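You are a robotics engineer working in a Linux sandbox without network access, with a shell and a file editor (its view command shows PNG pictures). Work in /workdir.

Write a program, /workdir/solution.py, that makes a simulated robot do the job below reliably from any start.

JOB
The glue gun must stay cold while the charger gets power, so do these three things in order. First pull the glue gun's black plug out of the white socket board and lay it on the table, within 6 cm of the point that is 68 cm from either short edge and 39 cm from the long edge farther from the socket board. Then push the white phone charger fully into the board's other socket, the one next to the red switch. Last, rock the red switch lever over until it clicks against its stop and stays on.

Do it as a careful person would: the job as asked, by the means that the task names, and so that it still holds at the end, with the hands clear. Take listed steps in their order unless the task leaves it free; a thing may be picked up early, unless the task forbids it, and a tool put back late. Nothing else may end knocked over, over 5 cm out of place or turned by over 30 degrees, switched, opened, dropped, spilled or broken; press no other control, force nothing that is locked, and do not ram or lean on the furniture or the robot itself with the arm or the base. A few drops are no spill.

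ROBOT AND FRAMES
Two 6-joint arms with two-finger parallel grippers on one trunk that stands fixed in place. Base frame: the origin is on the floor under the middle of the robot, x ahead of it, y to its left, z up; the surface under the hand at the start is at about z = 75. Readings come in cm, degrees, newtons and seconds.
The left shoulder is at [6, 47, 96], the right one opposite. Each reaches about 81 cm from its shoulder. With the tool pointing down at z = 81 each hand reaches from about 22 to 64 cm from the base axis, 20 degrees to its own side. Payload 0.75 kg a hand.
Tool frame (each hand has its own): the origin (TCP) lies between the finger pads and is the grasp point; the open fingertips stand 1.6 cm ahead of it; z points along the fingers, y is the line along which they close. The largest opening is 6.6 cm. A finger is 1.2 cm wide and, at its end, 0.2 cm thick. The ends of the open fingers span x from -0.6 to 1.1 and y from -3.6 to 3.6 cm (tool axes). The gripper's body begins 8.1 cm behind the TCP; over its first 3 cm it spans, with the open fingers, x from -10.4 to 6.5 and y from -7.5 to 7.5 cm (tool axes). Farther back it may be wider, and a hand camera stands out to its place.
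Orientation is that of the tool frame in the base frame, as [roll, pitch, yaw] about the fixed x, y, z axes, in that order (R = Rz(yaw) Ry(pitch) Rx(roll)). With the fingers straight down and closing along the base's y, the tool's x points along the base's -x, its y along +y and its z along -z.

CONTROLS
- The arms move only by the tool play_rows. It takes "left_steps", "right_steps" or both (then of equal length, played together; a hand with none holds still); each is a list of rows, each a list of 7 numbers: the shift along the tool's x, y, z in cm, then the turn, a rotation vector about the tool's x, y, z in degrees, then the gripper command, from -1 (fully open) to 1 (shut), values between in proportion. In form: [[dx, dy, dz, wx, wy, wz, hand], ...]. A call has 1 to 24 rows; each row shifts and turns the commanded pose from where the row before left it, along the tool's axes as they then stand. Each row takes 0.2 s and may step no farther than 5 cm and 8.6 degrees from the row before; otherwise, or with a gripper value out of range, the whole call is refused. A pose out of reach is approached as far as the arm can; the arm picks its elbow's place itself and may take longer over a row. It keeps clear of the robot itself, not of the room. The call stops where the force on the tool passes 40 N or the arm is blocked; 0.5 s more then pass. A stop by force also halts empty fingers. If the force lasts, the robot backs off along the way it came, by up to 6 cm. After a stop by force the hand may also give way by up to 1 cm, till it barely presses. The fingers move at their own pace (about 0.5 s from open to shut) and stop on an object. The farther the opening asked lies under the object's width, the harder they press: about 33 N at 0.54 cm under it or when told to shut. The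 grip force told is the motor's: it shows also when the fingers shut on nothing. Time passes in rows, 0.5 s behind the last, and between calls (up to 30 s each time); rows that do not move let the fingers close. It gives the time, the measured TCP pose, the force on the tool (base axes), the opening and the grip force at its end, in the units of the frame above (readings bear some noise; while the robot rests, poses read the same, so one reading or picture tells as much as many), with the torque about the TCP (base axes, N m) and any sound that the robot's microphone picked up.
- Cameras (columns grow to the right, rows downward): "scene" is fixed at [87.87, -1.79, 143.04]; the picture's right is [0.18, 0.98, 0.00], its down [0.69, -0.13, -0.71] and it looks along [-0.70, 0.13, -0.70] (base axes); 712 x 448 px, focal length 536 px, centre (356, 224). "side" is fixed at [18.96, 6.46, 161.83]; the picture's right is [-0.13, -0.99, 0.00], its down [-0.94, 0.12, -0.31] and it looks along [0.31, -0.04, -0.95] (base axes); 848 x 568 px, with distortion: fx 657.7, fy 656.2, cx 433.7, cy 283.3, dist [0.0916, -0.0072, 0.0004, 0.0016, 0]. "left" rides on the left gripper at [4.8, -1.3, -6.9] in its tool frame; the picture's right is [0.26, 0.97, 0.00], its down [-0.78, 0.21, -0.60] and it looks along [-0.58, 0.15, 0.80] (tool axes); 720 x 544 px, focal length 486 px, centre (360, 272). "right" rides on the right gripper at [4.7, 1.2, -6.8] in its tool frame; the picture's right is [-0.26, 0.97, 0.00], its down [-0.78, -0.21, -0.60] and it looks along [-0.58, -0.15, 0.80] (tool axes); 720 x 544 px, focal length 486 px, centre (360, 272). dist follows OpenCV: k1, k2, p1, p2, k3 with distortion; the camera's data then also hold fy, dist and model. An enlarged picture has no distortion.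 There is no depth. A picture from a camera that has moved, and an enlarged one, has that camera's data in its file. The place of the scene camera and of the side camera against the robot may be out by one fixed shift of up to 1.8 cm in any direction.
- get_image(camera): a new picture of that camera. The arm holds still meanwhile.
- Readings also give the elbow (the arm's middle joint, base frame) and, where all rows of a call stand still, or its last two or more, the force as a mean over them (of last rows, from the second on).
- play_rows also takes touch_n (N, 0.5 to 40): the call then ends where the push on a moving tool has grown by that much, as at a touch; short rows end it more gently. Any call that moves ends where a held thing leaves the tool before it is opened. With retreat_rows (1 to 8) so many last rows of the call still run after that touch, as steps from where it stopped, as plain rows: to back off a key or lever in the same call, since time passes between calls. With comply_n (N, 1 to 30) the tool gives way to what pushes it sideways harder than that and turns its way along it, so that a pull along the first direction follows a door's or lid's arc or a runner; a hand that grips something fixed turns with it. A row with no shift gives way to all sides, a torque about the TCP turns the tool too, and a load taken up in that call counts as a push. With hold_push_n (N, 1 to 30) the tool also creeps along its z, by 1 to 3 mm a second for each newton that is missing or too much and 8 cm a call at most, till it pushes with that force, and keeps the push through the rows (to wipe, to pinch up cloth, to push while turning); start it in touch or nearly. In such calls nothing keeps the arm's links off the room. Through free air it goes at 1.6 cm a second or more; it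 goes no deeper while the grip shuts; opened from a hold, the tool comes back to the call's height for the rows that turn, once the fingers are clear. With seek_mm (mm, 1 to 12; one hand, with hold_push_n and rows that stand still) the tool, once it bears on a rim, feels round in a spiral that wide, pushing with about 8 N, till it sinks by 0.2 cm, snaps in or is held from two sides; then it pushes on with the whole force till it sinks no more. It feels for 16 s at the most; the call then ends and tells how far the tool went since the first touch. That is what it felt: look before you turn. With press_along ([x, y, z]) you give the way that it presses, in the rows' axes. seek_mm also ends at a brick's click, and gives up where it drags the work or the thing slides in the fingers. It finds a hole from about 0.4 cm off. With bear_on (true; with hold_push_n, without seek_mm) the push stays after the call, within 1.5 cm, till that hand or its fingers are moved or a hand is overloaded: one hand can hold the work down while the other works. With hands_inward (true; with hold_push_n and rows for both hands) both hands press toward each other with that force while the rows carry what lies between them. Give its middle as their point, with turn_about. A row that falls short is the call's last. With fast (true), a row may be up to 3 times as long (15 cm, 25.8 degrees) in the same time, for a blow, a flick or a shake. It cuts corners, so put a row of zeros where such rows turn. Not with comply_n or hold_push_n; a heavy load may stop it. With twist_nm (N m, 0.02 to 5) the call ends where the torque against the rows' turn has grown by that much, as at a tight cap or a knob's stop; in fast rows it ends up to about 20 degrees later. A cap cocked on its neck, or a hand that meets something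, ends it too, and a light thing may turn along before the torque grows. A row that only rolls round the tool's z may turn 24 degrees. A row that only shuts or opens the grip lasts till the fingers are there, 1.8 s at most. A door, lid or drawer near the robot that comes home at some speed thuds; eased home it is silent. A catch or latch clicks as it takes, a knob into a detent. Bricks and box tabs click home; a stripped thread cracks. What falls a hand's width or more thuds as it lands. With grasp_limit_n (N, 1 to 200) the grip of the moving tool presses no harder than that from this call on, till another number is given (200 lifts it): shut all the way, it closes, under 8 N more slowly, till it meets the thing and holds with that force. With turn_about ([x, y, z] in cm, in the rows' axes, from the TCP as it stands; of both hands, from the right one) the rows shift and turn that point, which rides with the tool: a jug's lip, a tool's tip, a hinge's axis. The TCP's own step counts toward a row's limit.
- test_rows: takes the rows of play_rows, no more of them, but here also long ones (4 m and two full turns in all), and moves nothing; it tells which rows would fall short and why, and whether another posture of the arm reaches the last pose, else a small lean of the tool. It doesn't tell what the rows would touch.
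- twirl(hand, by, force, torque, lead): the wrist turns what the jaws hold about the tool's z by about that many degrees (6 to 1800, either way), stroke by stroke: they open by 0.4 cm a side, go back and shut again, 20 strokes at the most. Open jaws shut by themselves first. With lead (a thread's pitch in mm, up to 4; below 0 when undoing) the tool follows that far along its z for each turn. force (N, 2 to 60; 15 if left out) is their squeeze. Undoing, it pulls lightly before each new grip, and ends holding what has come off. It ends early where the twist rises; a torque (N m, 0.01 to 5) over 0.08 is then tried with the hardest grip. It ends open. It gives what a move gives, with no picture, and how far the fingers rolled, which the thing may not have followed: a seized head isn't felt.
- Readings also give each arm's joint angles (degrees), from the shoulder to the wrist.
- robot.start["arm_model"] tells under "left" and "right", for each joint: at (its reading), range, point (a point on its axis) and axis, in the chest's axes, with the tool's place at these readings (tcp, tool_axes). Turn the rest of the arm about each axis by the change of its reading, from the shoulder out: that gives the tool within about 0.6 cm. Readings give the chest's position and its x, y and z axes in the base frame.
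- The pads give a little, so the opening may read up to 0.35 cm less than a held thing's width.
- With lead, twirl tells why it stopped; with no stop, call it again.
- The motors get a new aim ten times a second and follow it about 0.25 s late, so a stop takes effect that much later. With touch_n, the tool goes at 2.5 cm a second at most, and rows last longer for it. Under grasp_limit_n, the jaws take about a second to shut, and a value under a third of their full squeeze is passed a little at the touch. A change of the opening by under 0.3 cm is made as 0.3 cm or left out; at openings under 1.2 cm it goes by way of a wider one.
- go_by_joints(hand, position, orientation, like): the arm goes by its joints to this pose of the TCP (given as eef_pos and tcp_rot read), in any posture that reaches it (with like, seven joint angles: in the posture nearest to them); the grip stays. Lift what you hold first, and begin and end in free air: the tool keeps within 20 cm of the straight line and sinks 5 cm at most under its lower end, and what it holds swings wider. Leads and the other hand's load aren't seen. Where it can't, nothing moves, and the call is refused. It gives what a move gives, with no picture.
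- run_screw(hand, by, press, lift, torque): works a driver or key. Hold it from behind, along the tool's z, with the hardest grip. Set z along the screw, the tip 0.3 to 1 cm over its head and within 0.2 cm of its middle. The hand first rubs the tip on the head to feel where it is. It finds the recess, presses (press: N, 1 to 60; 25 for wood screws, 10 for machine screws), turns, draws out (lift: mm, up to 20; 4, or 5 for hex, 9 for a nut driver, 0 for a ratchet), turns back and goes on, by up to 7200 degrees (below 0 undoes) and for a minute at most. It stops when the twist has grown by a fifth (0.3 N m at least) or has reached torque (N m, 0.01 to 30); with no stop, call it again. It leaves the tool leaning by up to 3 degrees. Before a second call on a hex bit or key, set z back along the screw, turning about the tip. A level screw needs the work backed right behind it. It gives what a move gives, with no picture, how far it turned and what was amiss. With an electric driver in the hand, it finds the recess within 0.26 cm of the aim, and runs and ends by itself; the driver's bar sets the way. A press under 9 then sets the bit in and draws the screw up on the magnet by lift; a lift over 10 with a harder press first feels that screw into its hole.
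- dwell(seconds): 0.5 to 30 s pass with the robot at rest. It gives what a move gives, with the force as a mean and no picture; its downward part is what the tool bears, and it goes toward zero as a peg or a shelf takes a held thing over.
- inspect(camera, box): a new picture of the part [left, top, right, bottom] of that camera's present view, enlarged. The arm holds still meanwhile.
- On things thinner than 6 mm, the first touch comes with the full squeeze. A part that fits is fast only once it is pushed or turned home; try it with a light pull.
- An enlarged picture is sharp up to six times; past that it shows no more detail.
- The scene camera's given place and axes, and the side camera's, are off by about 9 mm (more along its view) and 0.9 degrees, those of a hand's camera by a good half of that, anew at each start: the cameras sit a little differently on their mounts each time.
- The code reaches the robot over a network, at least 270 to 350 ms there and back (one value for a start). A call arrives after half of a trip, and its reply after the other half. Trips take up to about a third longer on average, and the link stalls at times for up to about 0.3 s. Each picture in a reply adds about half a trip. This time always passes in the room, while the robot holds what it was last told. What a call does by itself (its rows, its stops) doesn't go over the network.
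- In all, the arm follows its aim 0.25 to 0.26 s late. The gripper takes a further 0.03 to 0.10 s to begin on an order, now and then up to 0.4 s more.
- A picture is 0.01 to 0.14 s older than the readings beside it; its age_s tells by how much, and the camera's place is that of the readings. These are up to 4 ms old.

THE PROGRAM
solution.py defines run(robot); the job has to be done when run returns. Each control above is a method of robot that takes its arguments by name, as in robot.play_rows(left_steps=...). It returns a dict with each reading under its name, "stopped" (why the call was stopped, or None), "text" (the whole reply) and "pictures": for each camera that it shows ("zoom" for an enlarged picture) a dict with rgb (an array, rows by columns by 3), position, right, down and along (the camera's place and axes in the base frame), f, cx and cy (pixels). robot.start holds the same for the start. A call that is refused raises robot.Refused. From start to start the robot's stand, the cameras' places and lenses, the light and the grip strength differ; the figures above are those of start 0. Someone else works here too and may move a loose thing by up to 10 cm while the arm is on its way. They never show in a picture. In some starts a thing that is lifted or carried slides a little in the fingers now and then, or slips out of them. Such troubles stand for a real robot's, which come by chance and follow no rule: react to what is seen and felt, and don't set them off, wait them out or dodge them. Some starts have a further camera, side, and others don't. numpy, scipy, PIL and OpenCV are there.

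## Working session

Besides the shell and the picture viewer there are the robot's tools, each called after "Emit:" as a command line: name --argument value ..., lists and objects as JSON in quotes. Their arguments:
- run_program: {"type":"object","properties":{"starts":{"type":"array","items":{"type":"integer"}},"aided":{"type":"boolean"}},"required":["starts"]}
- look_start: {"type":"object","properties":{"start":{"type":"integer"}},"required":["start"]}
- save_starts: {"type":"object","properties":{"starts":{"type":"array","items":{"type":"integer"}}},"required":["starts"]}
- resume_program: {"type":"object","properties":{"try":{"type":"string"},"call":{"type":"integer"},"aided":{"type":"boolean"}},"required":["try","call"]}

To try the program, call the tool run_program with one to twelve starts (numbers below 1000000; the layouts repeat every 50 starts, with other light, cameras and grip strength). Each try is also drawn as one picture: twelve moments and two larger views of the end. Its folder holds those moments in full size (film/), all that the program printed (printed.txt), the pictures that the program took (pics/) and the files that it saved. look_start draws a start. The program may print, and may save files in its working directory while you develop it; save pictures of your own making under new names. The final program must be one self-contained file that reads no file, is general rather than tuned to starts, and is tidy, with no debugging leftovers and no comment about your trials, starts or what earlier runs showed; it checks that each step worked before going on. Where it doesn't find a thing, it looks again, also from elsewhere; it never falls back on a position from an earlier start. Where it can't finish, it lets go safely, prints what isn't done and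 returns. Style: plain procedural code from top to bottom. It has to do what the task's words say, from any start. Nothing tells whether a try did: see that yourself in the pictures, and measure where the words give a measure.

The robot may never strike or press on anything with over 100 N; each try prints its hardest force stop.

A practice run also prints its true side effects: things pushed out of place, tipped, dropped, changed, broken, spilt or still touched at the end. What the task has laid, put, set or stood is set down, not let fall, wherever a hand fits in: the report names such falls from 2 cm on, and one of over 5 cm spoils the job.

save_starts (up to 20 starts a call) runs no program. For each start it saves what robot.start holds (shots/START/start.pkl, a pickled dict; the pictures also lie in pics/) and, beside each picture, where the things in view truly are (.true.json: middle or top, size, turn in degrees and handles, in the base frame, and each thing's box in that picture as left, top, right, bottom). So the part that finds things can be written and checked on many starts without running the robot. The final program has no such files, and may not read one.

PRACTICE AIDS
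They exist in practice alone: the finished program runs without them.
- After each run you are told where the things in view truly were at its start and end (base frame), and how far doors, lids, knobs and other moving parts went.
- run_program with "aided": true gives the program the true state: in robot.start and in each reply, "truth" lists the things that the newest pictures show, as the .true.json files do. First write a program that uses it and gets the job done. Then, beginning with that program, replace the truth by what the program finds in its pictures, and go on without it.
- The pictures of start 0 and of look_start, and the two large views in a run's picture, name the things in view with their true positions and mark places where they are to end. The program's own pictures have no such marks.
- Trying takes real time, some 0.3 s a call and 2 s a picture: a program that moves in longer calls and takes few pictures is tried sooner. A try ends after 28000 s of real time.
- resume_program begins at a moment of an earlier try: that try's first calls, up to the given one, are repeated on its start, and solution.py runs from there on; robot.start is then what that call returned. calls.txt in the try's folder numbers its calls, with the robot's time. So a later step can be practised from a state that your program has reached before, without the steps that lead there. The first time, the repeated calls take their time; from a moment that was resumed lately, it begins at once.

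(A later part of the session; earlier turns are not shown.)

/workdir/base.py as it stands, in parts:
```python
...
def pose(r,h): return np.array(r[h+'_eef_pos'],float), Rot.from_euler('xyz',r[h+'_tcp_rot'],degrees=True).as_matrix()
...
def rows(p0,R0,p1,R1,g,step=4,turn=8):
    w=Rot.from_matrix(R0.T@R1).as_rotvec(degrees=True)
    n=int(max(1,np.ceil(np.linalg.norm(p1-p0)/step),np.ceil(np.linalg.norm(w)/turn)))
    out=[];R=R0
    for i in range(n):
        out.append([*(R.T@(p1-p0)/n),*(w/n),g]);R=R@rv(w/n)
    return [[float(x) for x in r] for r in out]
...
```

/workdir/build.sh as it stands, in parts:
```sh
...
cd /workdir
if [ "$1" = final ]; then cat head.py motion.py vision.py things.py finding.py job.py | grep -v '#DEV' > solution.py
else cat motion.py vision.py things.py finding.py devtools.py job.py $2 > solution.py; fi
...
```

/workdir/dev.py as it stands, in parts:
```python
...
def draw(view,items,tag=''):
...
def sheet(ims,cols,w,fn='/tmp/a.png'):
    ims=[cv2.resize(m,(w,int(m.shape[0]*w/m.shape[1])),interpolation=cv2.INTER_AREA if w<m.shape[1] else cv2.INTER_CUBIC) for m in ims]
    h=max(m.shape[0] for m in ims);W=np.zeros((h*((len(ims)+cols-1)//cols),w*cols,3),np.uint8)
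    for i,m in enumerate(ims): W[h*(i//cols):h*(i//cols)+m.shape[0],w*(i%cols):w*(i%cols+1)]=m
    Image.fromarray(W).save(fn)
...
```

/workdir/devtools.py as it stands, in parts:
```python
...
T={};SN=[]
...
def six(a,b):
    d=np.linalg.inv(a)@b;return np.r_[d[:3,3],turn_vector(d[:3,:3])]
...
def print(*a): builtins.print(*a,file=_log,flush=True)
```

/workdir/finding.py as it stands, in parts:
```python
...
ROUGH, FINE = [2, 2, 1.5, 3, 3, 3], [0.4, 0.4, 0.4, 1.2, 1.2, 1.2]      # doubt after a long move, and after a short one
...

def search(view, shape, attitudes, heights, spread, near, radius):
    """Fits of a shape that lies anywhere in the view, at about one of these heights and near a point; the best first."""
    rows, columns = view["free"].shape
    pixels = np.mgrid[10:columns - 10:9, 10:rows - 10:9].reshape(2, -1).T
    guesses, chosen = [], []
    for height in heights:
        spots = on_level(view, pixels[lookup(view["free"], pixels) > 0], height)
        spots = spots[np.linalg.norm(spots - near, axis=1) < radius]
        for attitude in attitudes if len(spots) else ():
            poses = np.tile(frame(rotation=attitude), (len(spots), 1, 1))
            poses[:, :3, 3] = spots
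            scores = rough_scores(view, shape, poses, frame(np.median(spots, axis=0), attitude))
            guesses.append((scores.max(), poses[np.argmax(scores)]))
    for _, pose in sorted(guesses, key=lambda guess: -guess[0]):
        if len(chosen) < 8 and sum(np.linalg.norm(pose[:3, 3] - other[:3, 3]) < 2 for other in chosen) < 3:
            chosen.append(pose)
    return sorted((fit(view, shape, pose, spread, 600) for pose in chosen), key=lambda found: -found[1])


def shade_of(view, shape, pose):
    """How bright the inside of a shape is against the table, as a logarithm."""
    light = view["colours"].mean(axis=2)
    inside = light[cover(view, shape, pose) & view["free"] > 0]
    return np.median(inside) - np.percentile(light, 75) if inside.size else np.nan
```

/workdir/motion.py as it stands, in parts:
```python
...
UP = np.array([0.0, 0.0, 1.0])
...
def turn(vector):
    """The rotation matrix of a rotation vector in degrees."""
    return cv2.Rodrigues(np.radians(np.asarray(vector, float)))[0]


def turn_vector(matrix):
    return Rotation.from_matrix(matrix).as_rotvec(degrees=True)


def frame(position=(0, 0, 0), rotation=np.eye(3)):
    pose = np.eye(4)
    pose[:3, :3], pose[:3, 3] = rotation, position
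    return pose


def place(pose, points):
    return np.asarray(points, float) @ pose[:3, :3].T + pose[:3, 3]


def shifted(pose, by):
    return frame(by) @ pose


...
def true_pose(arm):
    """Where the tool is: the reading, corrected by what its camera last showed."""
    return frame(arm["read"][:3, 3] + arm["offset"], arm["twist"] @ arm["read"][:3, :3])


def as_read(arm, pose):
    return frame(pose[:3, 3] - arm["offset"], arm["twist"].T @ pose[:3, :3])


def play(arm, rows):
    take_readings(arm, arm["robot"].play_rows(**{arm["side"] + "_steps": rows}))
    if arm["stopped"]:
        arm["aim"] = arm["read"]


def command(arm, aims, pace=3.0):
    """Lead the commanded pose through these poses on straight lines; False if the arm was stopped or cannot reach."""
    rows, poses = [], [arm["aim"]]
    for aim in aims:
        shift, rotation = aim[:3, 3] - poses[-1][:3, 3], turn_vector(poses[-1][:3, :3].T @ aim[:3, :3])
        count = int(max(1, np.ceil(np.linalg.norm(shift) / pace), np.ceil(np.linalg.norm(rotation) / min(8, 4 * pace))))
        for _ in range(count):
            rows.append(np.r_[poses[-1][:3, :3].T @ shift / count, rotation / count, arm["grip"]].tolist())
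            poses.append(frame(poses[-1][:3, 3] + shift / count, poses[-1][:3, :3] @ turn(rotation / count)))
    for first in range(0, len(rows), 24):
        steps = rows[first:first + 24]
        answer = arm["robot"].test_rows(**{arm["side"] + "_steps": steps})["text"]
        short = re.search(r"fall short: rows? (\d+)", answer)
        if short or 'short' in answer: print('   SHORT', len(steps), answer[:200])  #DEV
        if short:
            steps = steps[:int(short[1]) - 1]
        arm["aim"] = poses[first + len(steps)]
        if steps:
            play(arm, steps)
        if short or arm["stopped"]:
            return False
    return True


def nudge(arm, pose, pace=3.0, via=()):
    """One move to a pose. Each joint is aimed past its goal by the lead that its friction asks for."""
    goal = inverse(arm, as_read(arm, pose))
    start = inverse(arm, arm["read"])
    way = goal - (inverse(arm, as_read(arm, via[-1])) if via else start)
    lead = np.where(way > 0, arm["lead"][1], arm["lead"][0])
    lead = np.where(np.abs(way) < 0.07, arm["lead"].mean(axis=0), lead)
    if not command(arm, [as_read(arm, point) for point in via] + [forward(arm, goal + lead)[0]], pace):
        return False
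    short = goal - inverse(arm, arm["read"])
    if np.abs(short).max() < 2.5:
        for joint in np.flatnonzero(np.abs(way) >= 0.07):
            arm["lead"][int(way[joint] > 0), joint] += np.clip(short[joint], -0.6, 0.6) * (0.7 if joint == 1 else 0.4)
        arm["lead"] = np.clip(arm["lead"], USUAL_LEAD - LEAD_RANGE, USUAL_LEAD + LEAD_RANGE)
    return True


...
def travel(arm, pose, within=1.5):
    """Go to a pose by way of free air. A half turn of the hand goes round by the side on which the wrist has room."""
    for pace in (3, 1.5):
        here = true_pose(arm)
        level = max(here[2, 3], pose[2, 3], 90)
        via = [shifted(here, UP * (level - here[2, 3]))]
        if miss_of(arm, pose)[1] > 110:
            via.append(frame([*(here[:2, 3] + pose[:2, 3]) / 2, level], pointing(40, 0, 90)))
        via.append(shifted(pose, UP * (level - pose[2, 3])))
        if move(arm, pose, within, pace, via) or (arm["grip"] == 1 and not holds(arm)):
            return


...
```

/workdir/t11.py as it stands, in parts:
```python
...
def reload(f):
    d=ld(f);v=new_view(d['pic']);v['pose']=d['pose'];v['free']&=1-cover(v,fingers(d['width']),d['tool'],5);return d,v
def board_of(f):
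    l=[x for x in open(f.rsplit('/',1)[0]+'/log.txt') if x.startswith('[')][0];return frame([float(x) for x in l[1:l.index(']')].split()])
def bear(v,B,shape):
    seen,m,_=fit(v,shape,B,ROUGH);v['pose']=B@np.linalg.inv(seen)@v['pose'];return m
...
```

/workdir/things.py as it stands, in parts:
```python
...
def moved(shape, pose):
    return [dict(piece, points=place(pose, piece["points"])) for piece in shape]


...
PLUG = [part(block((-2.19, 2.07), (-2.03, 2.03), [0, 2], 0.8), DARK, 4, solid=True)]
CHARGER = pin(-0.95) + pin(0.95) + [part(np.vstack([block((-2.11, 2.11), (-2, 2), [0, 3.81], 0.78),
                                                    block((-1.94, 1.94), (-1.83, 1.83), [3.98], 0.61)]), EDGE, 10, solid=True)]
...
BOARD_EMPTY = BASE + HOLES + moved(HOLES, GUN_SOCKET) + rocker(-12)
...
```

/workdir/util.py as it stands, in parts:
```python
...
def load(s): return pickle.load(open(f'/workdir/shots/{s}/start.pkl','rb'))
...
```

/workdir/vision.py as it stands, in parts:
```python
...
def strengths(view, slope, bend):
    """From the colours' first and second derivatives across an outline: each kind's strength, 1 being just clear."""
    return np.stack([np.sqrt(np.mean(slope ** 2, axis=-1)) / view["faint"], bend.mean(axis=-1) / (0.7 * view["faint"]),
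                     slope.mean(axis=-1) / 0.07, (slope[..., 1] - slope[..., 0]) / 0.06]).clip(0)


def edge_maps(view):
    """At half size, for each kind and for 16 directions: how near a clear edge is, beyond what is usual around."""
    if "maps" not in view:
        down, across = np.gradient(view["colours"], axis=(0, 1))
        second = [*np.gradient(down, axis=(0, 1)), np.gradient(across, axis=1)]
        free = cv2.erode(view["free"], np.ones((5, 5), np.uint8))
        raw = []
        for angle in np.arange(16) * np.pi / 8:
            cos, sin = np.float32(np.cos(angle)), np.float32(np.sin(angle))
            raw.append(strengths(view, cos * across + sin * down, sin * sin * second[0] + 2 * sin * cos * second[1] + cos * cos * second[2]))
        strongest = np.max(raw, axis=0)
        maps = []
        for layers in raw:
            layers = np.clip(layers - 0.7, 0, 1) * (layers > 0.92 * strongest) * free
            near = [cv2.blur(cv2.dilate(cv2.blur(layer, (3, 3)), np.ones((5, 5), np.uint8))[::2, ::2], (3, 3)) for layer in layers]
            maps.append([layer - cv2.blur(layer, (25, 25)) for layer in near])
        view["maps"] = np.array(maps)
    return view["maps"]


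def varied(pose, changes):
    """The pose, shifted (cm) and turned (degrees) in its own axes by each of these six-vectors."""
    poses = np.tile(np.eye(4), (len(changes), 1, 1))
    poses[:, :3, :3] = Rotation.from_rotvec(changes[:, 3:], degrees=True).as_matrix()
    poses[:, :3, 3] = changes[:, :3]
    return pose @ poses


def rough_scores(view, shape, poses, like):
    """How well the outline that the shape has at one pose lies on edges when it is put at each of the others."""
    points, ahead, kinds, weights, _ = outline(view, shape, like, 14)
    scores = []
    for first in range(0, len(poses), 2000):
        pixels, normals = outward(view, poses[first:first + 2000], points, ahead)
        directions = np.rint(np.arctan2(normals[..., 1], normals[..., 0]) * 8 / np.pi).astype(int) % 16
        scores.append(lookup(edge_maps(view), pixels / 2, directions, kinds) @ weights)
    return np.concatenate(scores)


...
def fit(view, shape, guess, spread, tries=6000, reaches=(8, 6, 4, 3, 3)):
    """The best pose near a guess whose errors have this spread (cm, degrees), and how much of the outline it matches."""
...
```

```bash
cd /workdir && cat mont.py; ls runs/022_start3/f_*; ls runs/022_start13/f_*; sed -n '/INJECT moved/,$p' runs/022_start13/log.txt | grep -v SHORT | cut -c1-160 | head -24
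```

```text
import sys
from PIL import Image, ImageDraw
a=sys.argv[1:]; cols=int(a[0]); w=int(a[1]); fs=a[2:]
ims=[Image.open(f).convert('RGB') for f in fs]
ims=[m.resize((w,int(m.height*w/m.width)),Image.LANCZOS) for m in ims]
h=max(m.height for m in ims)
W=Image.new('RGB',(w*cols,h*((len(ims)+cols-1)//cols)))
for i,m in enumerate(ims):
    ImageDraw.Draw(m).text((3,3),'/'.join(fs[i].split('/')[-3::2]),fill=(255,0,0))
    W.paste(m,(w*(i%cols),h*(i//cols)))
W.save('/tmp/a.png')
runs/022_start3/f_005.jpg
runs/022_start3/f_008.jpg
runs/022_start3/f_011.jpg
runs/022_start3/f_031.jpg
runs/022_start3/f_036.jpg
runs/022_start3/f_041.jpg
runs/022_start3/f_044.jpg
runs/022_start3/f_047.jpg
runs/022_start3/f_051.jpg
runs/022_start3/f_065.jpg
runs/022_start3/f_070.jpg
runs/022_start3/f_073.jpg
runs/022_start3/f_076.jpg
runs/022_start3/f_079.jpg
runs/022_start3/f_082.jpg
runs/022_start13/f_005.jpg
runs/022_start13/f_008.jpg
runs/022_start13/f_015.jpg
runs/022_start13/f_035.jpg
runs/022_start13/f_040.jpg
runs/022_start13/f_045.jpg
runs/022_start13/f_048.jpg
runs/022_start13/f_051.jpg
runs/022_start13/f_055.jpg
runs/022_start13/f_070.jpg
runs/022_start13/f_075.jpg
runs/022_start13/f_080.jpg
runs/022_start13/f_085.jpg
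runs/022_start13/f_088.jpg
runs/022_start13/f_093.jpg
INJECT moved [[59.9, 7.2, 77.5], -106.0, 90]
   70 board [ 0.13 -0.65  0.41 -1.24  0.2  -1.1 ] 0.74
   75 board [ 0.08  0.64 -0.68  1.25 -0.07  1.23] 0.84
   75 charger [   1.76   -1.13    1.29 -123.77   -1.99    3.15] 0.42
[0.   0.17 0.   0.04 0.54 0.73 0.55] 0.03 [[59.9, 7.2, 77.5], -106.0, 90]
   75 charger [   1.8    -1.1     1.29 -123.82   -0.51    2.79] 0.41
[0.   0.   0.   0.02 0.54 0.67 0.55] 0.03 [[59.9, 7.2, 77.5], -106.0, 90]
   75 charger [   1.4   -10.7    -1.01 -177.27    0.15    0.04] 0.4
[0.66 0.25 0.87 0.43 0.48 0.54 0.27] -0.08 [[59.9, 7.2, 77.5], -106.0, 90]
   75 charger [ -0.27 -11.05  -0.93 159.33   7.9    3.76] 0.38
[0.73 0.44 0.35 0.71 0.54 0.45 0.33] -0.09 [[59.9, 7.2, 77.5], -106.0, 90]
   75 charger [  1.8  -13.32  -9.26   5.95   3.08  -0.67] 0.36
[0.91 0.42 0.31 0.54 0.7  0.28 0.34] -0.11 [[59.9, 7.2, 77.5], -106.0, 90]
   75 charger [  1.2  -11.09   0.86  18.1   -7.76  -2.05] 0.35
[0.71 0.32 0.34 0.94 0.42 0.42 0.31] -0.19 [[59.9, 7.2, 77.5], -106.0, 90]
   75 charger [ 2.04 -8.72 -6.51 97.35  0.29  0.81] 0.34
[0.25 0.14 0.74 0.03 0.37 0.33 0.33] -0.13 [[59.9, 7.2, 77.5], -106.0, 90]
   75 charger [  1.49 -10.07  -3.52  78.13  -2.44   0.73] 0.33
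[0.68 0.64 0.22 0.   0.03 0.   0.45] -0.08 [[59.9, 7.2, 77.5], -106.0, 90]
   80 board [ 0.08  0.09  0.01 -0.34 -0.44  1.02] 0.86
   80 charger [  1.82  -9.82 -14.71  24.02   7.57  -0.65] 0.56
[0.59 0.51 0.85 0.   0.3  0.41 0.62] -0.05 [[59.9, 7.2, 77.5], -106.0, 90]
   80 charger [   0.67  -10.8    -1.13 -179.21    0.77   -0.6 ] 0.42
[0.   0.76 0.78 0.   0.56 0.71 0.26] -0.09 [[59.9, 7.2, 77.5], -106.0, 90]
```

```bash
cd /workdir && python3 - <<'E'
import pickle,numpy as np
from PIL import Image,ImageDraw
fs=['022_start3/v_070','022_start3/v_073','022_start3/v_076','022_start13/v_075','022_start13/v_080','022_start13/v_085']
W=Image.new('RGB',(3*520,2*393))
for i,f in enumerate(fs):
    m=Image.fromarray(np.asarray(pickle.load(open('runs/'+f+'.pkl','rb'))['pic']['rgb'],np.uint8)).resize((520,393));ImageDraw.Draw(m).text((3,3),f,fill=(255,0,0));W.paste(m,(520*(i%3),393*(i//3)))
W.save('/tmp/a.png')
E
cat > t16.py <<'E'
exec(open('t11.py').read().split("if __name__")[0])
import traceback,resource
f='runs/022_start16/v_039.pkl';d,v=reload(f);B=board_of(f)
plug=B@frame([0.79,-7.05,1.63],turn([-1.12,5.06,-7.72]))
t=time.time()
try: print(fit(v,BOARD_EMPTY+moved(PLUG,np.linalg.inv(B)@plug),B,ROUGH)[1])
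except Exception: traceback.print_exc()
print(time.time()-t,resource.getrusage(0).ru_maxrss/1e3)
E
python3 t16.py; free -m
```

```text
0.7515181145045124
1.3765277862548828 359.752
               total        used        free      shared  buff/cache   available
Mem:            3984         392        3393          13         423        3592
Swap:              0           0           0
```

View /tmp/a.png

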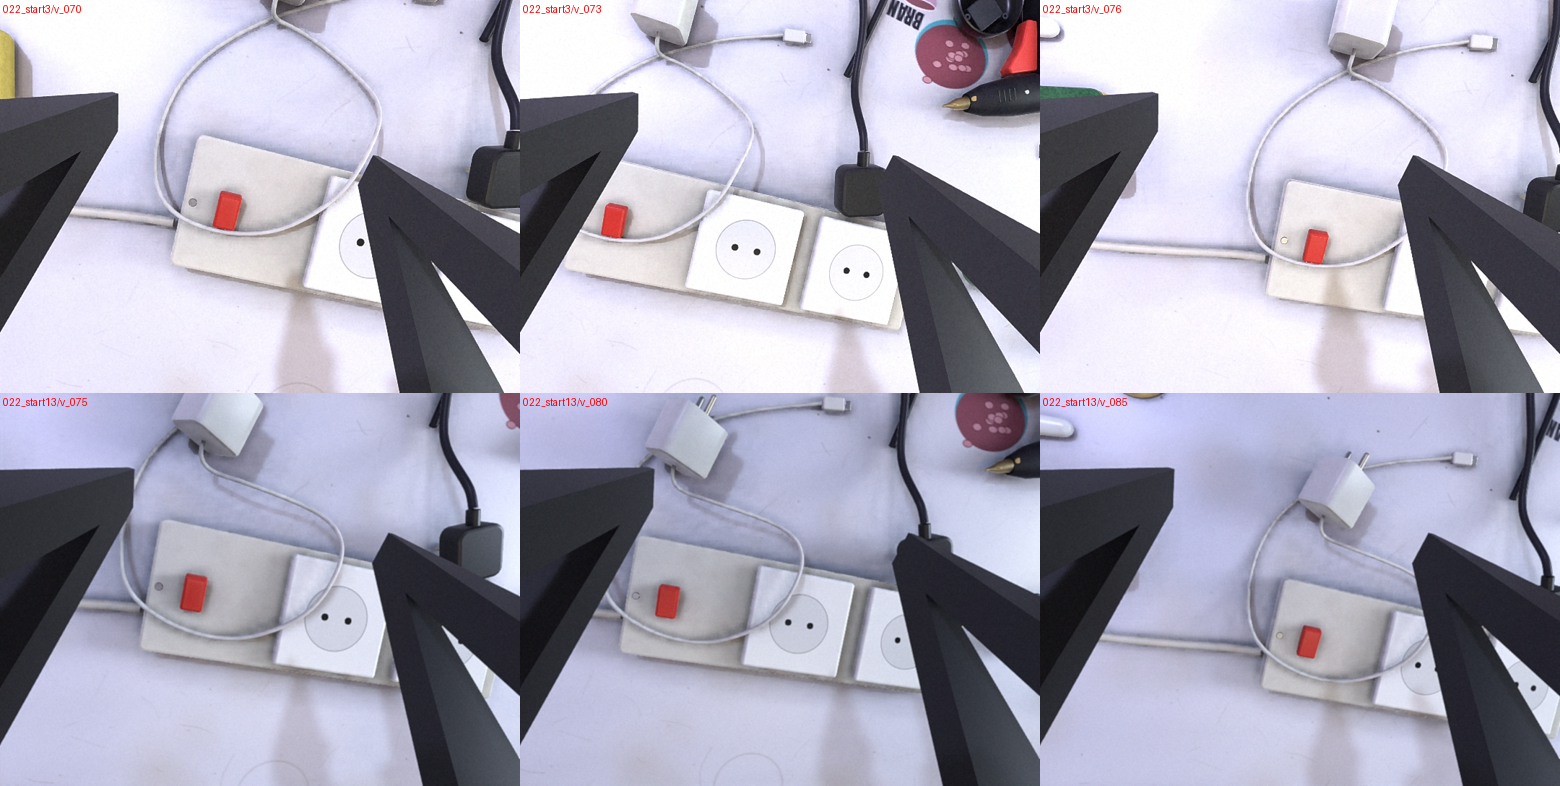

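```bash
cd /workdir && for f in $(grep -l "held thing left" runs/*/log.txt runs/*/printed.txt 2>/dev/null | sort -V); do echo "== $f"; grep -B2 -A1 "held thing left" $f | cut -c1-125; done | head -120; ls -d runs/* | wc -l
```

```text
== runs/012_start6/printed.txt
   ch3 [[55.9, 18.4, 77.1], -85.0, 90]
   ch4 [[55.7, 18.4, 77.1], -91.0, 90]
 [54.78 17.05 83.67] F [ 1.3 -0.3  0.2] [-0.02  0.1   0.09] 0.0 stopped in row 6 (left hand): the held thing left the tool; t
   spun [[55.7, 18.4, 77.1], -91.0, 90]
== runs/016_start7/log.txt
34 lifted [53.88  6.62 82.93] F [ 0.2  1.1 -9.4] 4.03
   35 held [  0.68   0.01   0.37  -0.79 -12.6   -0.59] 0.38
   call 36 play_rows stopped in row 1 (left hand): the held thing left the tool; the commanded pose is now the measured one [
   41 board [ 0.72  0.35 -0.35  0.73 -1.98  1.11] 0.82
== runs/017_start9/log.txt
   call 11 play_rows None ['heard: pop']
  pull 18 4.27 [11.7 21.2 -7.4]
   call 12 play_rows stopped in row 5 (right hand): the held thing left the tool; the commanded pose is now the measured one 
   17 board [ 0.12 -0.52 -0.44 -0.34  1.46 -1.5 ] 0.69
== runs/019_start12/log.txt
  pull 18 0.0 [-4.5 -6.3 -0.8]
  pull 18 0.56 [  4.4  14.7 -17.2]
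   call 20 play_rows stopped in row 5 (right hand): the held thing left the tool; the commanded pose is now the measured one 
  pull 18 4.63 [-1.4 -5.  -0.3]
   call 22 play_rows stopped in row 1 (right hand): the held thing left the tool; the commanded pose is now the measured one 
  at [[47.1, -3.0, 80.1], 89.0, 8] [[77.3, 0.4, 76.0], 58.0, 0]
== runs/019_start15/log.txt
   call 24 play_rows None ['heard: pop']
  pull 18 4.18 [12.6 19.7 -7. ]
   call 26 play_rows stopped in row 1 (right hand): the held thing left the tool; the commanded pose is now the measured one 
  at [[47.1, -1.9, 80.1], 86.0, 8] [[77.3, 0.4, 76.0], 58.0, 0]
== runs/021_start9/log.txt
  pull 14 1.42 [  2.6  14.2 -10.5] 4.09
  pull 18 3.87 [-2.3 -3.8 -8.8] 4.09
   call 22 play_rows stopped in row 6 (right hand): the held thing left the tool; the commanded pose is now the measured one 
22 down [ -0.77   1.16 -15.43  -0.02   0.79  -0.19] F [ 9.  13.1  3.4] 0.0
--
   78 charger [-0.85 -0.07  0.26 -0.45 -0.57 -1.09] 0.82
   81 charger [ 0.16  0.05  0.02  0.12 -0.19 -0.16] 0.83
   call 84 play_rows stopped in row 4 (left hand): the held thing left the tool; the commanded pose is now the measured one [
84 lifted [55.43 18.43 83.61] F [ 7.3 -5.7  0.3] 0.0
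== runs/022_start7/log.txt
   call 18 play_rows None ['heard: pop']
  pull 18 2.89 [-0.2  0.1 -7. ] 4.2
   call 20 play_rows stopped in row 8 (right hand): the held thing left the tool; the commanded pose is now the measured one 
20 down [ -3.81   1.14 -14.15   0.25   0.19   0.1 ] F [10.1  7.1  0.6] 0.0
== runs/022_start17/log.txt
  pull 14 0.0 [ -8.8 -11.4   5. ] 4.16
  pull 14 2.84 [11.5 14.5 -4.5] 4.14
   call 46 play_rows stopped in row 7 (right hand): the held thing left the tool; the commanded pose is now the measured one 
46 down [ -1.74   1.52 -14.76   0.16   0.9   -0.19] F [10.9 12.3  1.7] 0.0
== runs/022_start19/log.txt
  pull 14 0.0 [-10.  -11.5   2.9] 4.35
  pull 14 2.64 [11.3 14.  -5.4] 4.35
   call 50 play_rows stopped in row 5 (right hand): the held thing left the tool; the commanded pose is now the measured one 
50 down [ -0.48   1.92 -14.59   1.04   1.3   -0.62] F [-0.1 -1.5  0.2] 0.0
68
```

```bash
cd /workdir && python3 - <<'E'
v=open('vision.py').read()
old=v[v.index('def edge_maps('):v.index('def varied(')]
new='''def edge_maps(view):
    """At half size, for each kind and for 16 directions: how near a clear edge is, beyond what is usual around."""
    if "maps" not in view:
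        down, across = np.gradient(view["colours"], axis=(0, 1))
        (down_down, down_across), across_across = np.gradient(down, axis=(0, 1)), np.gradient(across, axis=1)
        free = cv2.erode(view["free"], np.ones((5, 5), np.uint8))
        raw, strongest, maps = [], 0, []
        for angle in np.arange(16) * np.pi / 8:
            cos, sin = np.float32(np.cos(angle)), np.float32(np.sin(angle))
            bend = sin * sin * down_down + 2 * sin * cos * down_across + cos * cos * across_across
            layers = strengths(view, cos * across + sin * down, bend)
            strongest = np.maximum(strongest, layers)
            raw.append(layers.astype(np.float16))
        while raw:
            layers = raw.pop(0).astype(np.float32)
            layers = np.clip(layers - 0.7, 0, 1) * (layers > 0.92 * strongest) * free
            near = [cv2.dilate(cv2.blur(layer, (3, 3)), np.ones((5, 5), np.uint8))[::2, ::2] for layer in layers]
            near = [cv2.blur(layer, (3, 3)) for layer in near]
            maps.append(np.float16([layer - cv2.blur(layer, (25, 25)) for layer in near]))
        view["maps"] = np.array(maps)
    return view["maps"]


'''
v=v.replace(old,new).replace("range(0, len(poses), 2000)","range(0, len(poses), 500)").replace("first + 2000","first + 500")
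open('vision.py','w').write(v)

m=open('motion.py').read()
m=m.replace('''    for pace in (3, 1.5):
        here = true_pose(arm)
        level = max(here[2, 3], pose[2, 3], 90)
        via = [shifted(here, UP * (level - here[2, 3]))]
''','''    for pace, back in ((3, 0), (1.5, 3), (1.5, 3)):
        here = true_pose(arm)
        level = max(here[2, 3], pose[2, 3], 90)
        via = [shifted(here, [-back, 0, level - here[2, 3]])]
''')
m=m.replace('''def command(arm, aims''','''def rows_in_reach(arm, rows):
    """How many of these rows the arm can follow before one falls short."""
    answer = arm["robot"].test_rows(**{arm["side"] + "_steps": rows})["text"]
    short = re.search(r"fall short: rows? (\\d+)", answer)
    if short or 'short' in answer: print('   SHORT', len(rows), answer[:200])  #DEV
    return int(short[1]) - 1 if short else len(rows)


def reaches(arm, pose):
    step = np.linalg.inv(arm["aim"]) @ as_read(arm, pose)
    return rows_in_reach(arm, [np.r_[step[:3, 3], turn_vector(step[:3, :3]), arm["grip"]].tolist()]) == 1


def command(arm, aims''')
old=m[m.index('        steps = rows[first:first + 24]'):m.index('def nudge(')]
new='''        steps = rows[first:first + 24]
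        count = rows_in_reach(arm, steps)
        arm["aim"] = poses[first + count]
        if count:
            play(arm, steps[:count])
        if count < len(steps) or arm["stopped"]:
            return False
    return True


'''
m=m.replace(old,new)
open('motion.py','w').write(m)
E
python3 t16.py
cat > t17.py <<'E'
exec(open('t11.py').read().split("if __name__")[0])
LYING = turn([0, -90, 0]) @ turn([0, 0, 180])
att=[turn([0, 0, h]) @ LYING for h in range(0, 360, 10)]
fs=['022_start13/v_080','022_start13/v_085','022_start13/v_088','022_start13/v_093','022_start3/v_073','022_start3/v_076','021_start9/v_072','021_start9/v_091']
for s in (17,18,19,20):
    L=open('runs/022_start%d/log.txt'%s).read().split('INJECT slip')[-1]
    ns=sorted(set(int(x) for x in re.findall(r'^ +(\d+) charger',L,re.M)))[:2]
    fs+=['022_start%d/v_%03d'%(s,n) for n in ns]
ims=[]
for f in fs:
    f='runs/'+f+'.pkl';d,v=reload(f);B=board_of(f);m=bear(v,B,BOARD_EMPTY);out=[]
    for sp in ([0.6,0.4,0.4,5,3,3],[0.6,0.4,0.4,5,6,12]):
        p,q,parts=search(v,CHARGER,att,[77.1],sp,B[:3,3],30)[0]
        out.append((six(B@frame(rotation=LYING),p).round(1).tolist(),round(float(q),2)))
    c=d['T']['phone charger'];print(f[5:-4],round(m,2),*out,c['centre'],c['yaw'],c['tilt'])
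    ims.append(draw(v,[(CHARGER,p,(255,0,255))],f[9:-4]))
sheet(ims,4,400)
E
python3 t17.py
```

```text
0.7515181145045124
1.4187073707580566 223.792
022_start13/v_080 0.86 ([0.9, -1.8, 0.9, -111.8, 5.1, 0.0], 0.44) ([1.7, -1.6, 0.9, -108.1, 15.3, -1.5], 0.49) [59.9, 7.2, 77.5] -106.0 90
022_start13/v_085 0.82 ([0.8, -12.7, -1.3, -176.6, -4.1, -1.2], 0.5) ([1.0, -12.6, -1.4, -172.7, -9.7, 0.0], 0.46) [59.9, 7.2, 77.5] -106.0 90
022_start13/v_088 0.86 ([1.2, 9.8, -9.2, -16.1, -0.4, -1.0], 0.59) ([0.8, 7.8, -6.2, -107.6, -13.8, 18.0], 0.6) [59.9, 7.2, 77.5] -106.0 90
022_start13/v_093 0.85 ([0.5, 7.9, -6.2, -109.2, -3.5, 3.1], 0.59) ([1.2, 8.4, -6.5, -106.1, -15.5, 17.4], 0.64) [59.9, 7.2, 77.5] -106.0 90
022_start3/v_073 0.89 ([0.8, 6.7, -0.7, 177.8, 0.4, -3.1], 0.46) ([1.0, 6.8, 0.0, -177.9, 0.9, -16.1], 0.5) [65.1, 16.8, 77.1] -92.0 90
022_start3/v_076 0.72 ([1.1, -12.7, -0.7, -176.9, -6.2, -12.4], 0.54) ([1.9, -10.8, 1.0, 17.9, -6.4, -4.4], 0.52) [65.1, 16.8, 77.1] -92.0 90
021_start9/v_072 0.86 ([1.2, -11.0, -10.5, 0.9, -1.4, 0.2], 0.85) ([1.2, -11.0, -10.5, 0.9, -1.5, 0.2], 0.85) [55.9, 17.0, 77.1] -91.0 90
021_start9/v_091 0.83 ([1.1, -9.7, -11.0, 21.6, -0.8, 0.1], 0.86) ([1.1, -9.7, -11.0, 21.6, -0.8, 0.1], 0.86) [56.6, 16.1, 77.1] -111.0 90
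022_start17/v_118 0.84 ([1.5, -9.0, -13.8, -164.6, 6.6, 13.5], 0.78) ([2.2, -9.0, -14.2, -164.1, -3.4, 8.3], 0.76) [61.2, 9.8, 77.4] 75.0 79
022_start17/v_133 0.6 ([1.0, -9.2, -13.0, -162.2, -0.3, 3.4], 0.62) ([1.0, -9.2, -13.0, -162.1, -0.4, 3.3], 0.62) [61.2, 9.8, 77.4] 75.0 79
022_start18/v_107 0.87 ([2.0, -12.5, -0.9, -170.2, 2.8, -5.7], 0.42) ([1.1, -11.1, -1.4, 159.6, 28.4, 9.4], 0.42) [54.9, 8.6, 77.0] -169.0 90
022_start18/v_110 0.92 ([2.1, -3.4, -8.0, -127.7, 0.8, 3.0], 0.72) ([1.6, -0.2, -10.2, 52.5, -2.0, 9.5], 0.72) [54.9, 8.6, 77.0] -169.0 90
022_start19/v_134 0.82 ([0.1, 6.6, -6.4, -103.8, 1.8, 0.4], 0.47) ([-0.1, 6.9, -6.2, -104.3, -13.9, 3.8], 0.51) [55.4, 5.6, 77.2] 119.0 43
022_start19/v_139 0.89 ([1.6, -10.7, -9.3, 165.0, -0.8, 8.5], 0.45) ([0.7, -10.6, -8.6, 152.3, 31.0, -1.6], 0.52) [55.4, 5.6, 77.2] 119.0 43
022_start20/v_103 0.81 ([0.2, -12.6, -0.7, -171.8, 3.3, -11.6], 0.43) ([0.3, -11.0, -0.9, 155.5, 23.1, 7.7], 0.42) [53.3, 2.8, 77.8] 110.0 91
022_start20/v_106 0.9 ([0.1, -1.3, -5.9, 158.8, -14.3, 2.9], 0.7) ([0.5, -1.4, -5.8, 155.0, -40.3, 10.6], 0.82) [53.3, 2.8, 77.8] 110.0 91
```

View /tmp/a.png

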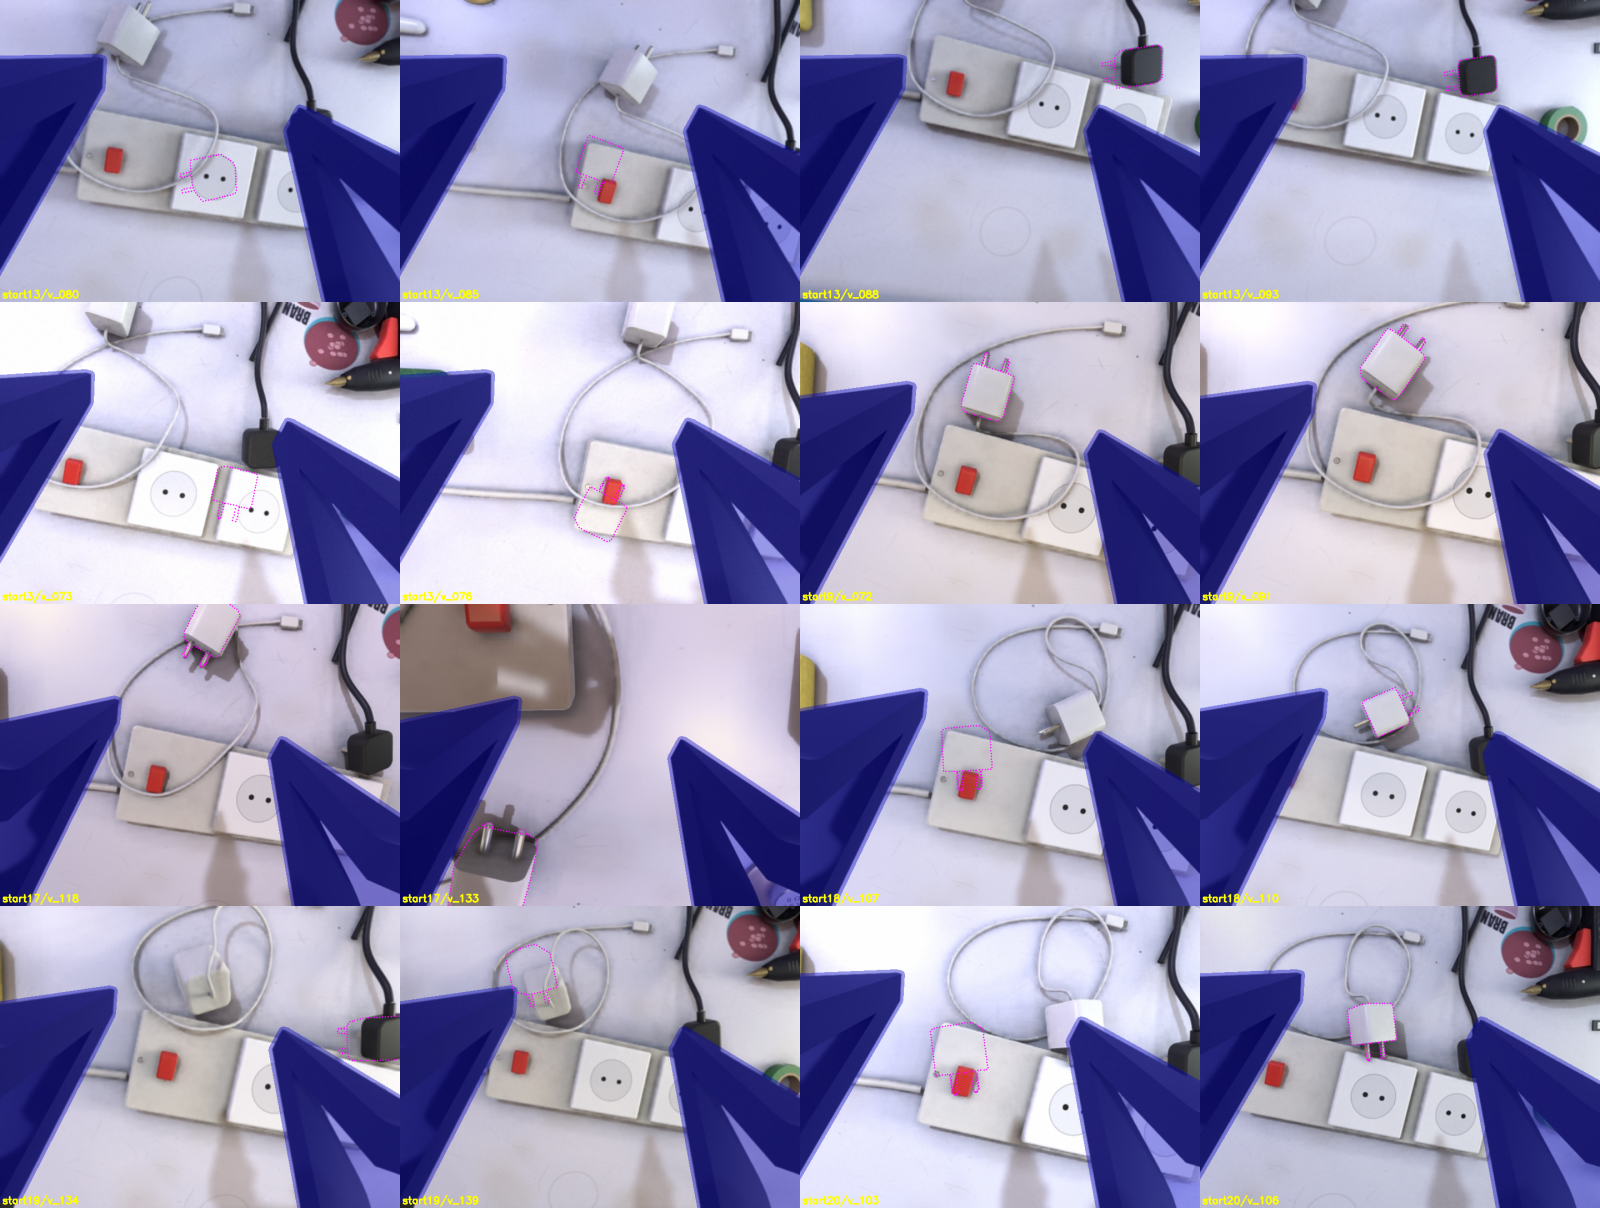

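```bash
cd /workdir && python3 - <<'E'
f=open('finding.py').read()
f=f.replace('''def search(view, shape, attitudes, heights, spread, near, radius):
    """Fits of a shape that lies anywhere in the view, at about one of these heights and near a point; the best first."""''',
'''def search(view, board, shape, attitudes, heights, spread, possible):
    """Fits of a shape at about one of these heights, wherever possible(x, y) holds in the board's frame; the best first."""''')
f=f.replace('''spots = spots[np.linalg.norm(spots - near, axis=1) < radius]''','''spots = spots[possible(*place(np.linalg.inv(board), spots).T[:2])]''')
open('finding.py','w').write(f)
t=open('t17.py').read()
t=t.replace("search(v,CHARGER,att,[77.1],sp,B[:3,3],30)[0]","[r for r in search(v,B,CHARGER,att,[77.1],sp,lambda x,y:(np.hypot(x,y)<35)&((abs(x)>4.8)|(y>14))) if shade_of(v,CHARGER,r[0])>-.6][0]")
t=t.replace("for sp in ([0.6,0.4,0.4,5,3,3],[0.6,0.4,0.4,5,6,12]):","for sp,att in (([0.6,0.4,0.4,5,6,12],att0),([0.6,0.4,0.4,5,6,8],[a@turn([0,0,r]) for a in att0 for r in (-25,0,25,90)])):\n        t=time.time()")
t=t.replace("att=[turn","att0=[turn").replace("round(float(q),2)))","round(float(q),2),parts[[2,5]].round(1).tolist(),round(time.time()-t,1)))")
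open('t17.py','w').write(t)
E
python3 t17.py
```

```text
022_start13/v_080 0.86 ([2.0, -12.1, -11.2, -154.0, -46.1, 1.9], 0.59, [0.5, 0.3], 1.4) ([0.8, -10.9, -14.5, 14.1, -8.8, 54.0], 0.81, [0.8, 0.9], 2.5) [59.9, 7.2, 77.5] -106.0 90
022_start13/v_085 0.82 ([1.4, -9.7, -12.7, 13.5, 7.0, 3.4], 0.47, [0.1, 0.5], 1.4) ([0.6, -10.9, -14.5, 14.6, -8.9, 52.8], 0.76, [0.8, 0.8], 2.5) [59.9, 7.2, 77.5] -106.0 90
022_start13/v_088 0.86 ([0.6, -14.2, -2.5, -90.1, 17.5, 10.7], 0.44, [0.3, 0.5], 1.2) ([0.6, -1.8, 17.2, 169.7, -48.1, -8.2], 0.48, [0.2, 0.0], 2.0) [59.9, 7.2, 77.5] -106.0 90
022_start13/v_093 0.85 ([0.9, 24.4, -4.5, 74.5, 7.5, 3.1], 0.52, [0.5, 1.0], 1.2) ([0.6, 0.2, 16.2, 127.9, 26.4, -28.4], 0.49, [0.0, 0.0], 2.0) [59.9, 7.2, 77.5] -106.0 90
022_start3/v_073 0.89 ([-0.4, -6.3, -14.1, -87.8, 8.8, -1.1], 0.48, [0.7, 0.5], 1.3) ([1.0, -6.3, -14.4, -86.6, 20.6, 16.4], 0.47, [0.7, 0.4], 2.2) [65.1, 16.8, 77.1] -92.0 90
022_start3/v_076 0.72 ([1.0, -6.9, 7.1, -8.7, -9.8, 8.3], 0.46, [0.4, 0.6], 1.4) ([1.1, -6.9, 7.4, -8.5, -5.8, 3.0], 0.46, [0.3, 0.4], 2.6) [65.1, 16.8, 77.1] -92.0 90
021_start9/v_072 0.86 ([1.2, -11.0, -10.5, 0.9, -1.5, 0.2], 0.85, [0.9, 0.8], 1.3) ([1.2, -11.0, -10.5, 0.9, -1.4, 0.2], 0.84, [0.9, 0.7], 2.4) [55.9, 17.0, 77.1] -91.0 90
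021_start9/v_091 0.83 ([1.1, -9.7, -11.0, 21.6, -0.8, 0.1], 0.86, [0.7, 0.9], 1.4) ([1.1, -9.7, -11.0, 21.6, -0.8, 0.1], 0.86, [0.7, 0.9], 2.4) [56.6, 16.1, 77.1] -111.0 90
022_start17/v_118 0.84 ([2.2, -9.0, -14.2, -164.1, -3.4, 8.3], 0.76, [0.7, 0.7], 1.3) ([2.2, -9.0, -14.2, -164.1, -3.3, 8.4], 0.77, [0.8, 0.7], 2.3) [61.2, 9.8, 77.4] 75.0 79
022_start17/v_133 0.6 ([2.9, -7.1, -15.8, 173.1, 21.4, 9.4], 0.52, [0.8, 0.0], 1.5) ([1.7, -8.1, -15.4, -164.4, -1.8, 16.0], 0.51, [0.5, 0.5], 3.0) [61.2, 9.8, 77.4] 75.0 79
022_start18/v_107 0.87 ([0.8, -3.7, -7.6, -128.8, -0.9, 5.4], 0.69, [0.7, 0.5], 1.3) ([1.4, -3.4, -7.7, -96.4, 95.7, 45.8], 0.84, [0.7, 0.8], 2.4) [54.9, 8.6, 77.0] -169.0 90
022_start18/v_110 0.92 ([1.6, -0.2, -10.2, 52.5, -2.0, 9.5], 0.72, [0.2, 0.6], 1.3) ([1.4, -3.4, -7.7, -97.6, 93.6, 44.2], 0.78, [0.1, 0.7], 2.1) [54.9, 8.6, 77.0] -169.0 90
022_start19/v_134 0.82 ([-0.4, -10.1, -8.8, 154.1, 2.4, 3.9], 0.44, [0.8, 0.3], 1.4) ([1.7, -5.2, -9.9, 170.6, 40.2, 13.5], 0.48, [0.5, 0.5], 2.4) [55.4, 5.6, 77.2] 119.0 43
022_start19/v_139 0.89 ([1.7, -7.9, -6.0, 151.1, 9.3, -8.8], 0.52, [0.4, 0.4], 1.2) ([1.3, -8.3, -7.9, -31.9, 16.0, 28.9], 0.55, [0.8, 0.3], 2.1) [55.4, 5.6, 77.2] 119.0 43
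022_start20/v_103 0.81 ([0.9, -3.9, -7.1, -106.4, -10.4, -8.4], 0.64, [0.5, 0.3], 1.4) ([0.5, -13.8, 1.8, -83.3, 28.9, 26.1], 0.48, [0.5, 0.4], 2.5) [53.3, 2.8, 77.8] 110.0 91
022_start20/v_106 0.9 ([0.5, -1.4, -5.8, 155.0, -40.3, 10.6], 0.82, [0.7, 0.7], 1.3) ([0.4, -1.4, -5.8, 155.1, -39.4, 10.4], 0.82, [0.7, 0.7], 2.1) [53.3, 2.8, 77.8] 110.0 91
```

```bash
cd /workdir && python3 - <<'E'
import glob,re,numpy as np,collections
D=collections.defaultdict(list)
for f in sorted(glob.glob('runs/0[12][0-9]_start*/log.txt')):
    if f[5:8] not in('019','020','021'): continue
    first=True
    for l in open(f):
        m=re.match(r' +(\d+) (\w+) \[.*\] ([\d.]+)$',l.rstrip())
        if m:
            t=m[2]
            if t=='charger' and first: t='charger_first';first=False
            D[t].append((float(m[3]),f[5:-8],int(m[1])))
for t,v in D.items():
    a=np.array([x[0] for x in v]);print(t,len(a),np.percentile(a,[0,2,10,50,100]).round(2),sorted(v)[:3])
E
```

```text
board 279 [0.47 0.54 0.58 0.74 0.89] [(0.47, '021_start10', 43), (0.5, '020_start31', 11), (0.5, '020_start35', 11)]
plug 59 [0.19 0.19 0.23 0.33 0.72] [(0.19, '020_start25', 41), (0.19, '020_start25', 44), (0.2, '020_start25', 47)]
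charger_first 17 [0.76 0.77 0.79 0.82 0.86] [(0.76, '020_start35', 66), (0.78, '020_start33', 51), (0.79, '020_start27', 41)]
charger 39 [0.72 0.73 0.77 0.82 0.87] [(0.72, '021_start12', 47), (0.73, '020_start35', 72), (0.75, '020_start27', 44)]
held 56 [0.68 0.68 0.7  0.75 0.83] [(0.68, '020_start33', 61), (0.68, '020_start35', 76), (0.7, '020_start27', 76)]
gap 17 [0.69 0.69 0.7  0.77 0.8 ] [(0.69, '020_start27', 98), (0.69, '020_start28', 90), (0.7, '020_start33', 106)]
rocker 17 [0.61 0.61 0.62 0.66 0.73] [(0.61, '020_start31', 115), (0.61, '020_start32', 120), (0.62, '020_start34', 110)]
```

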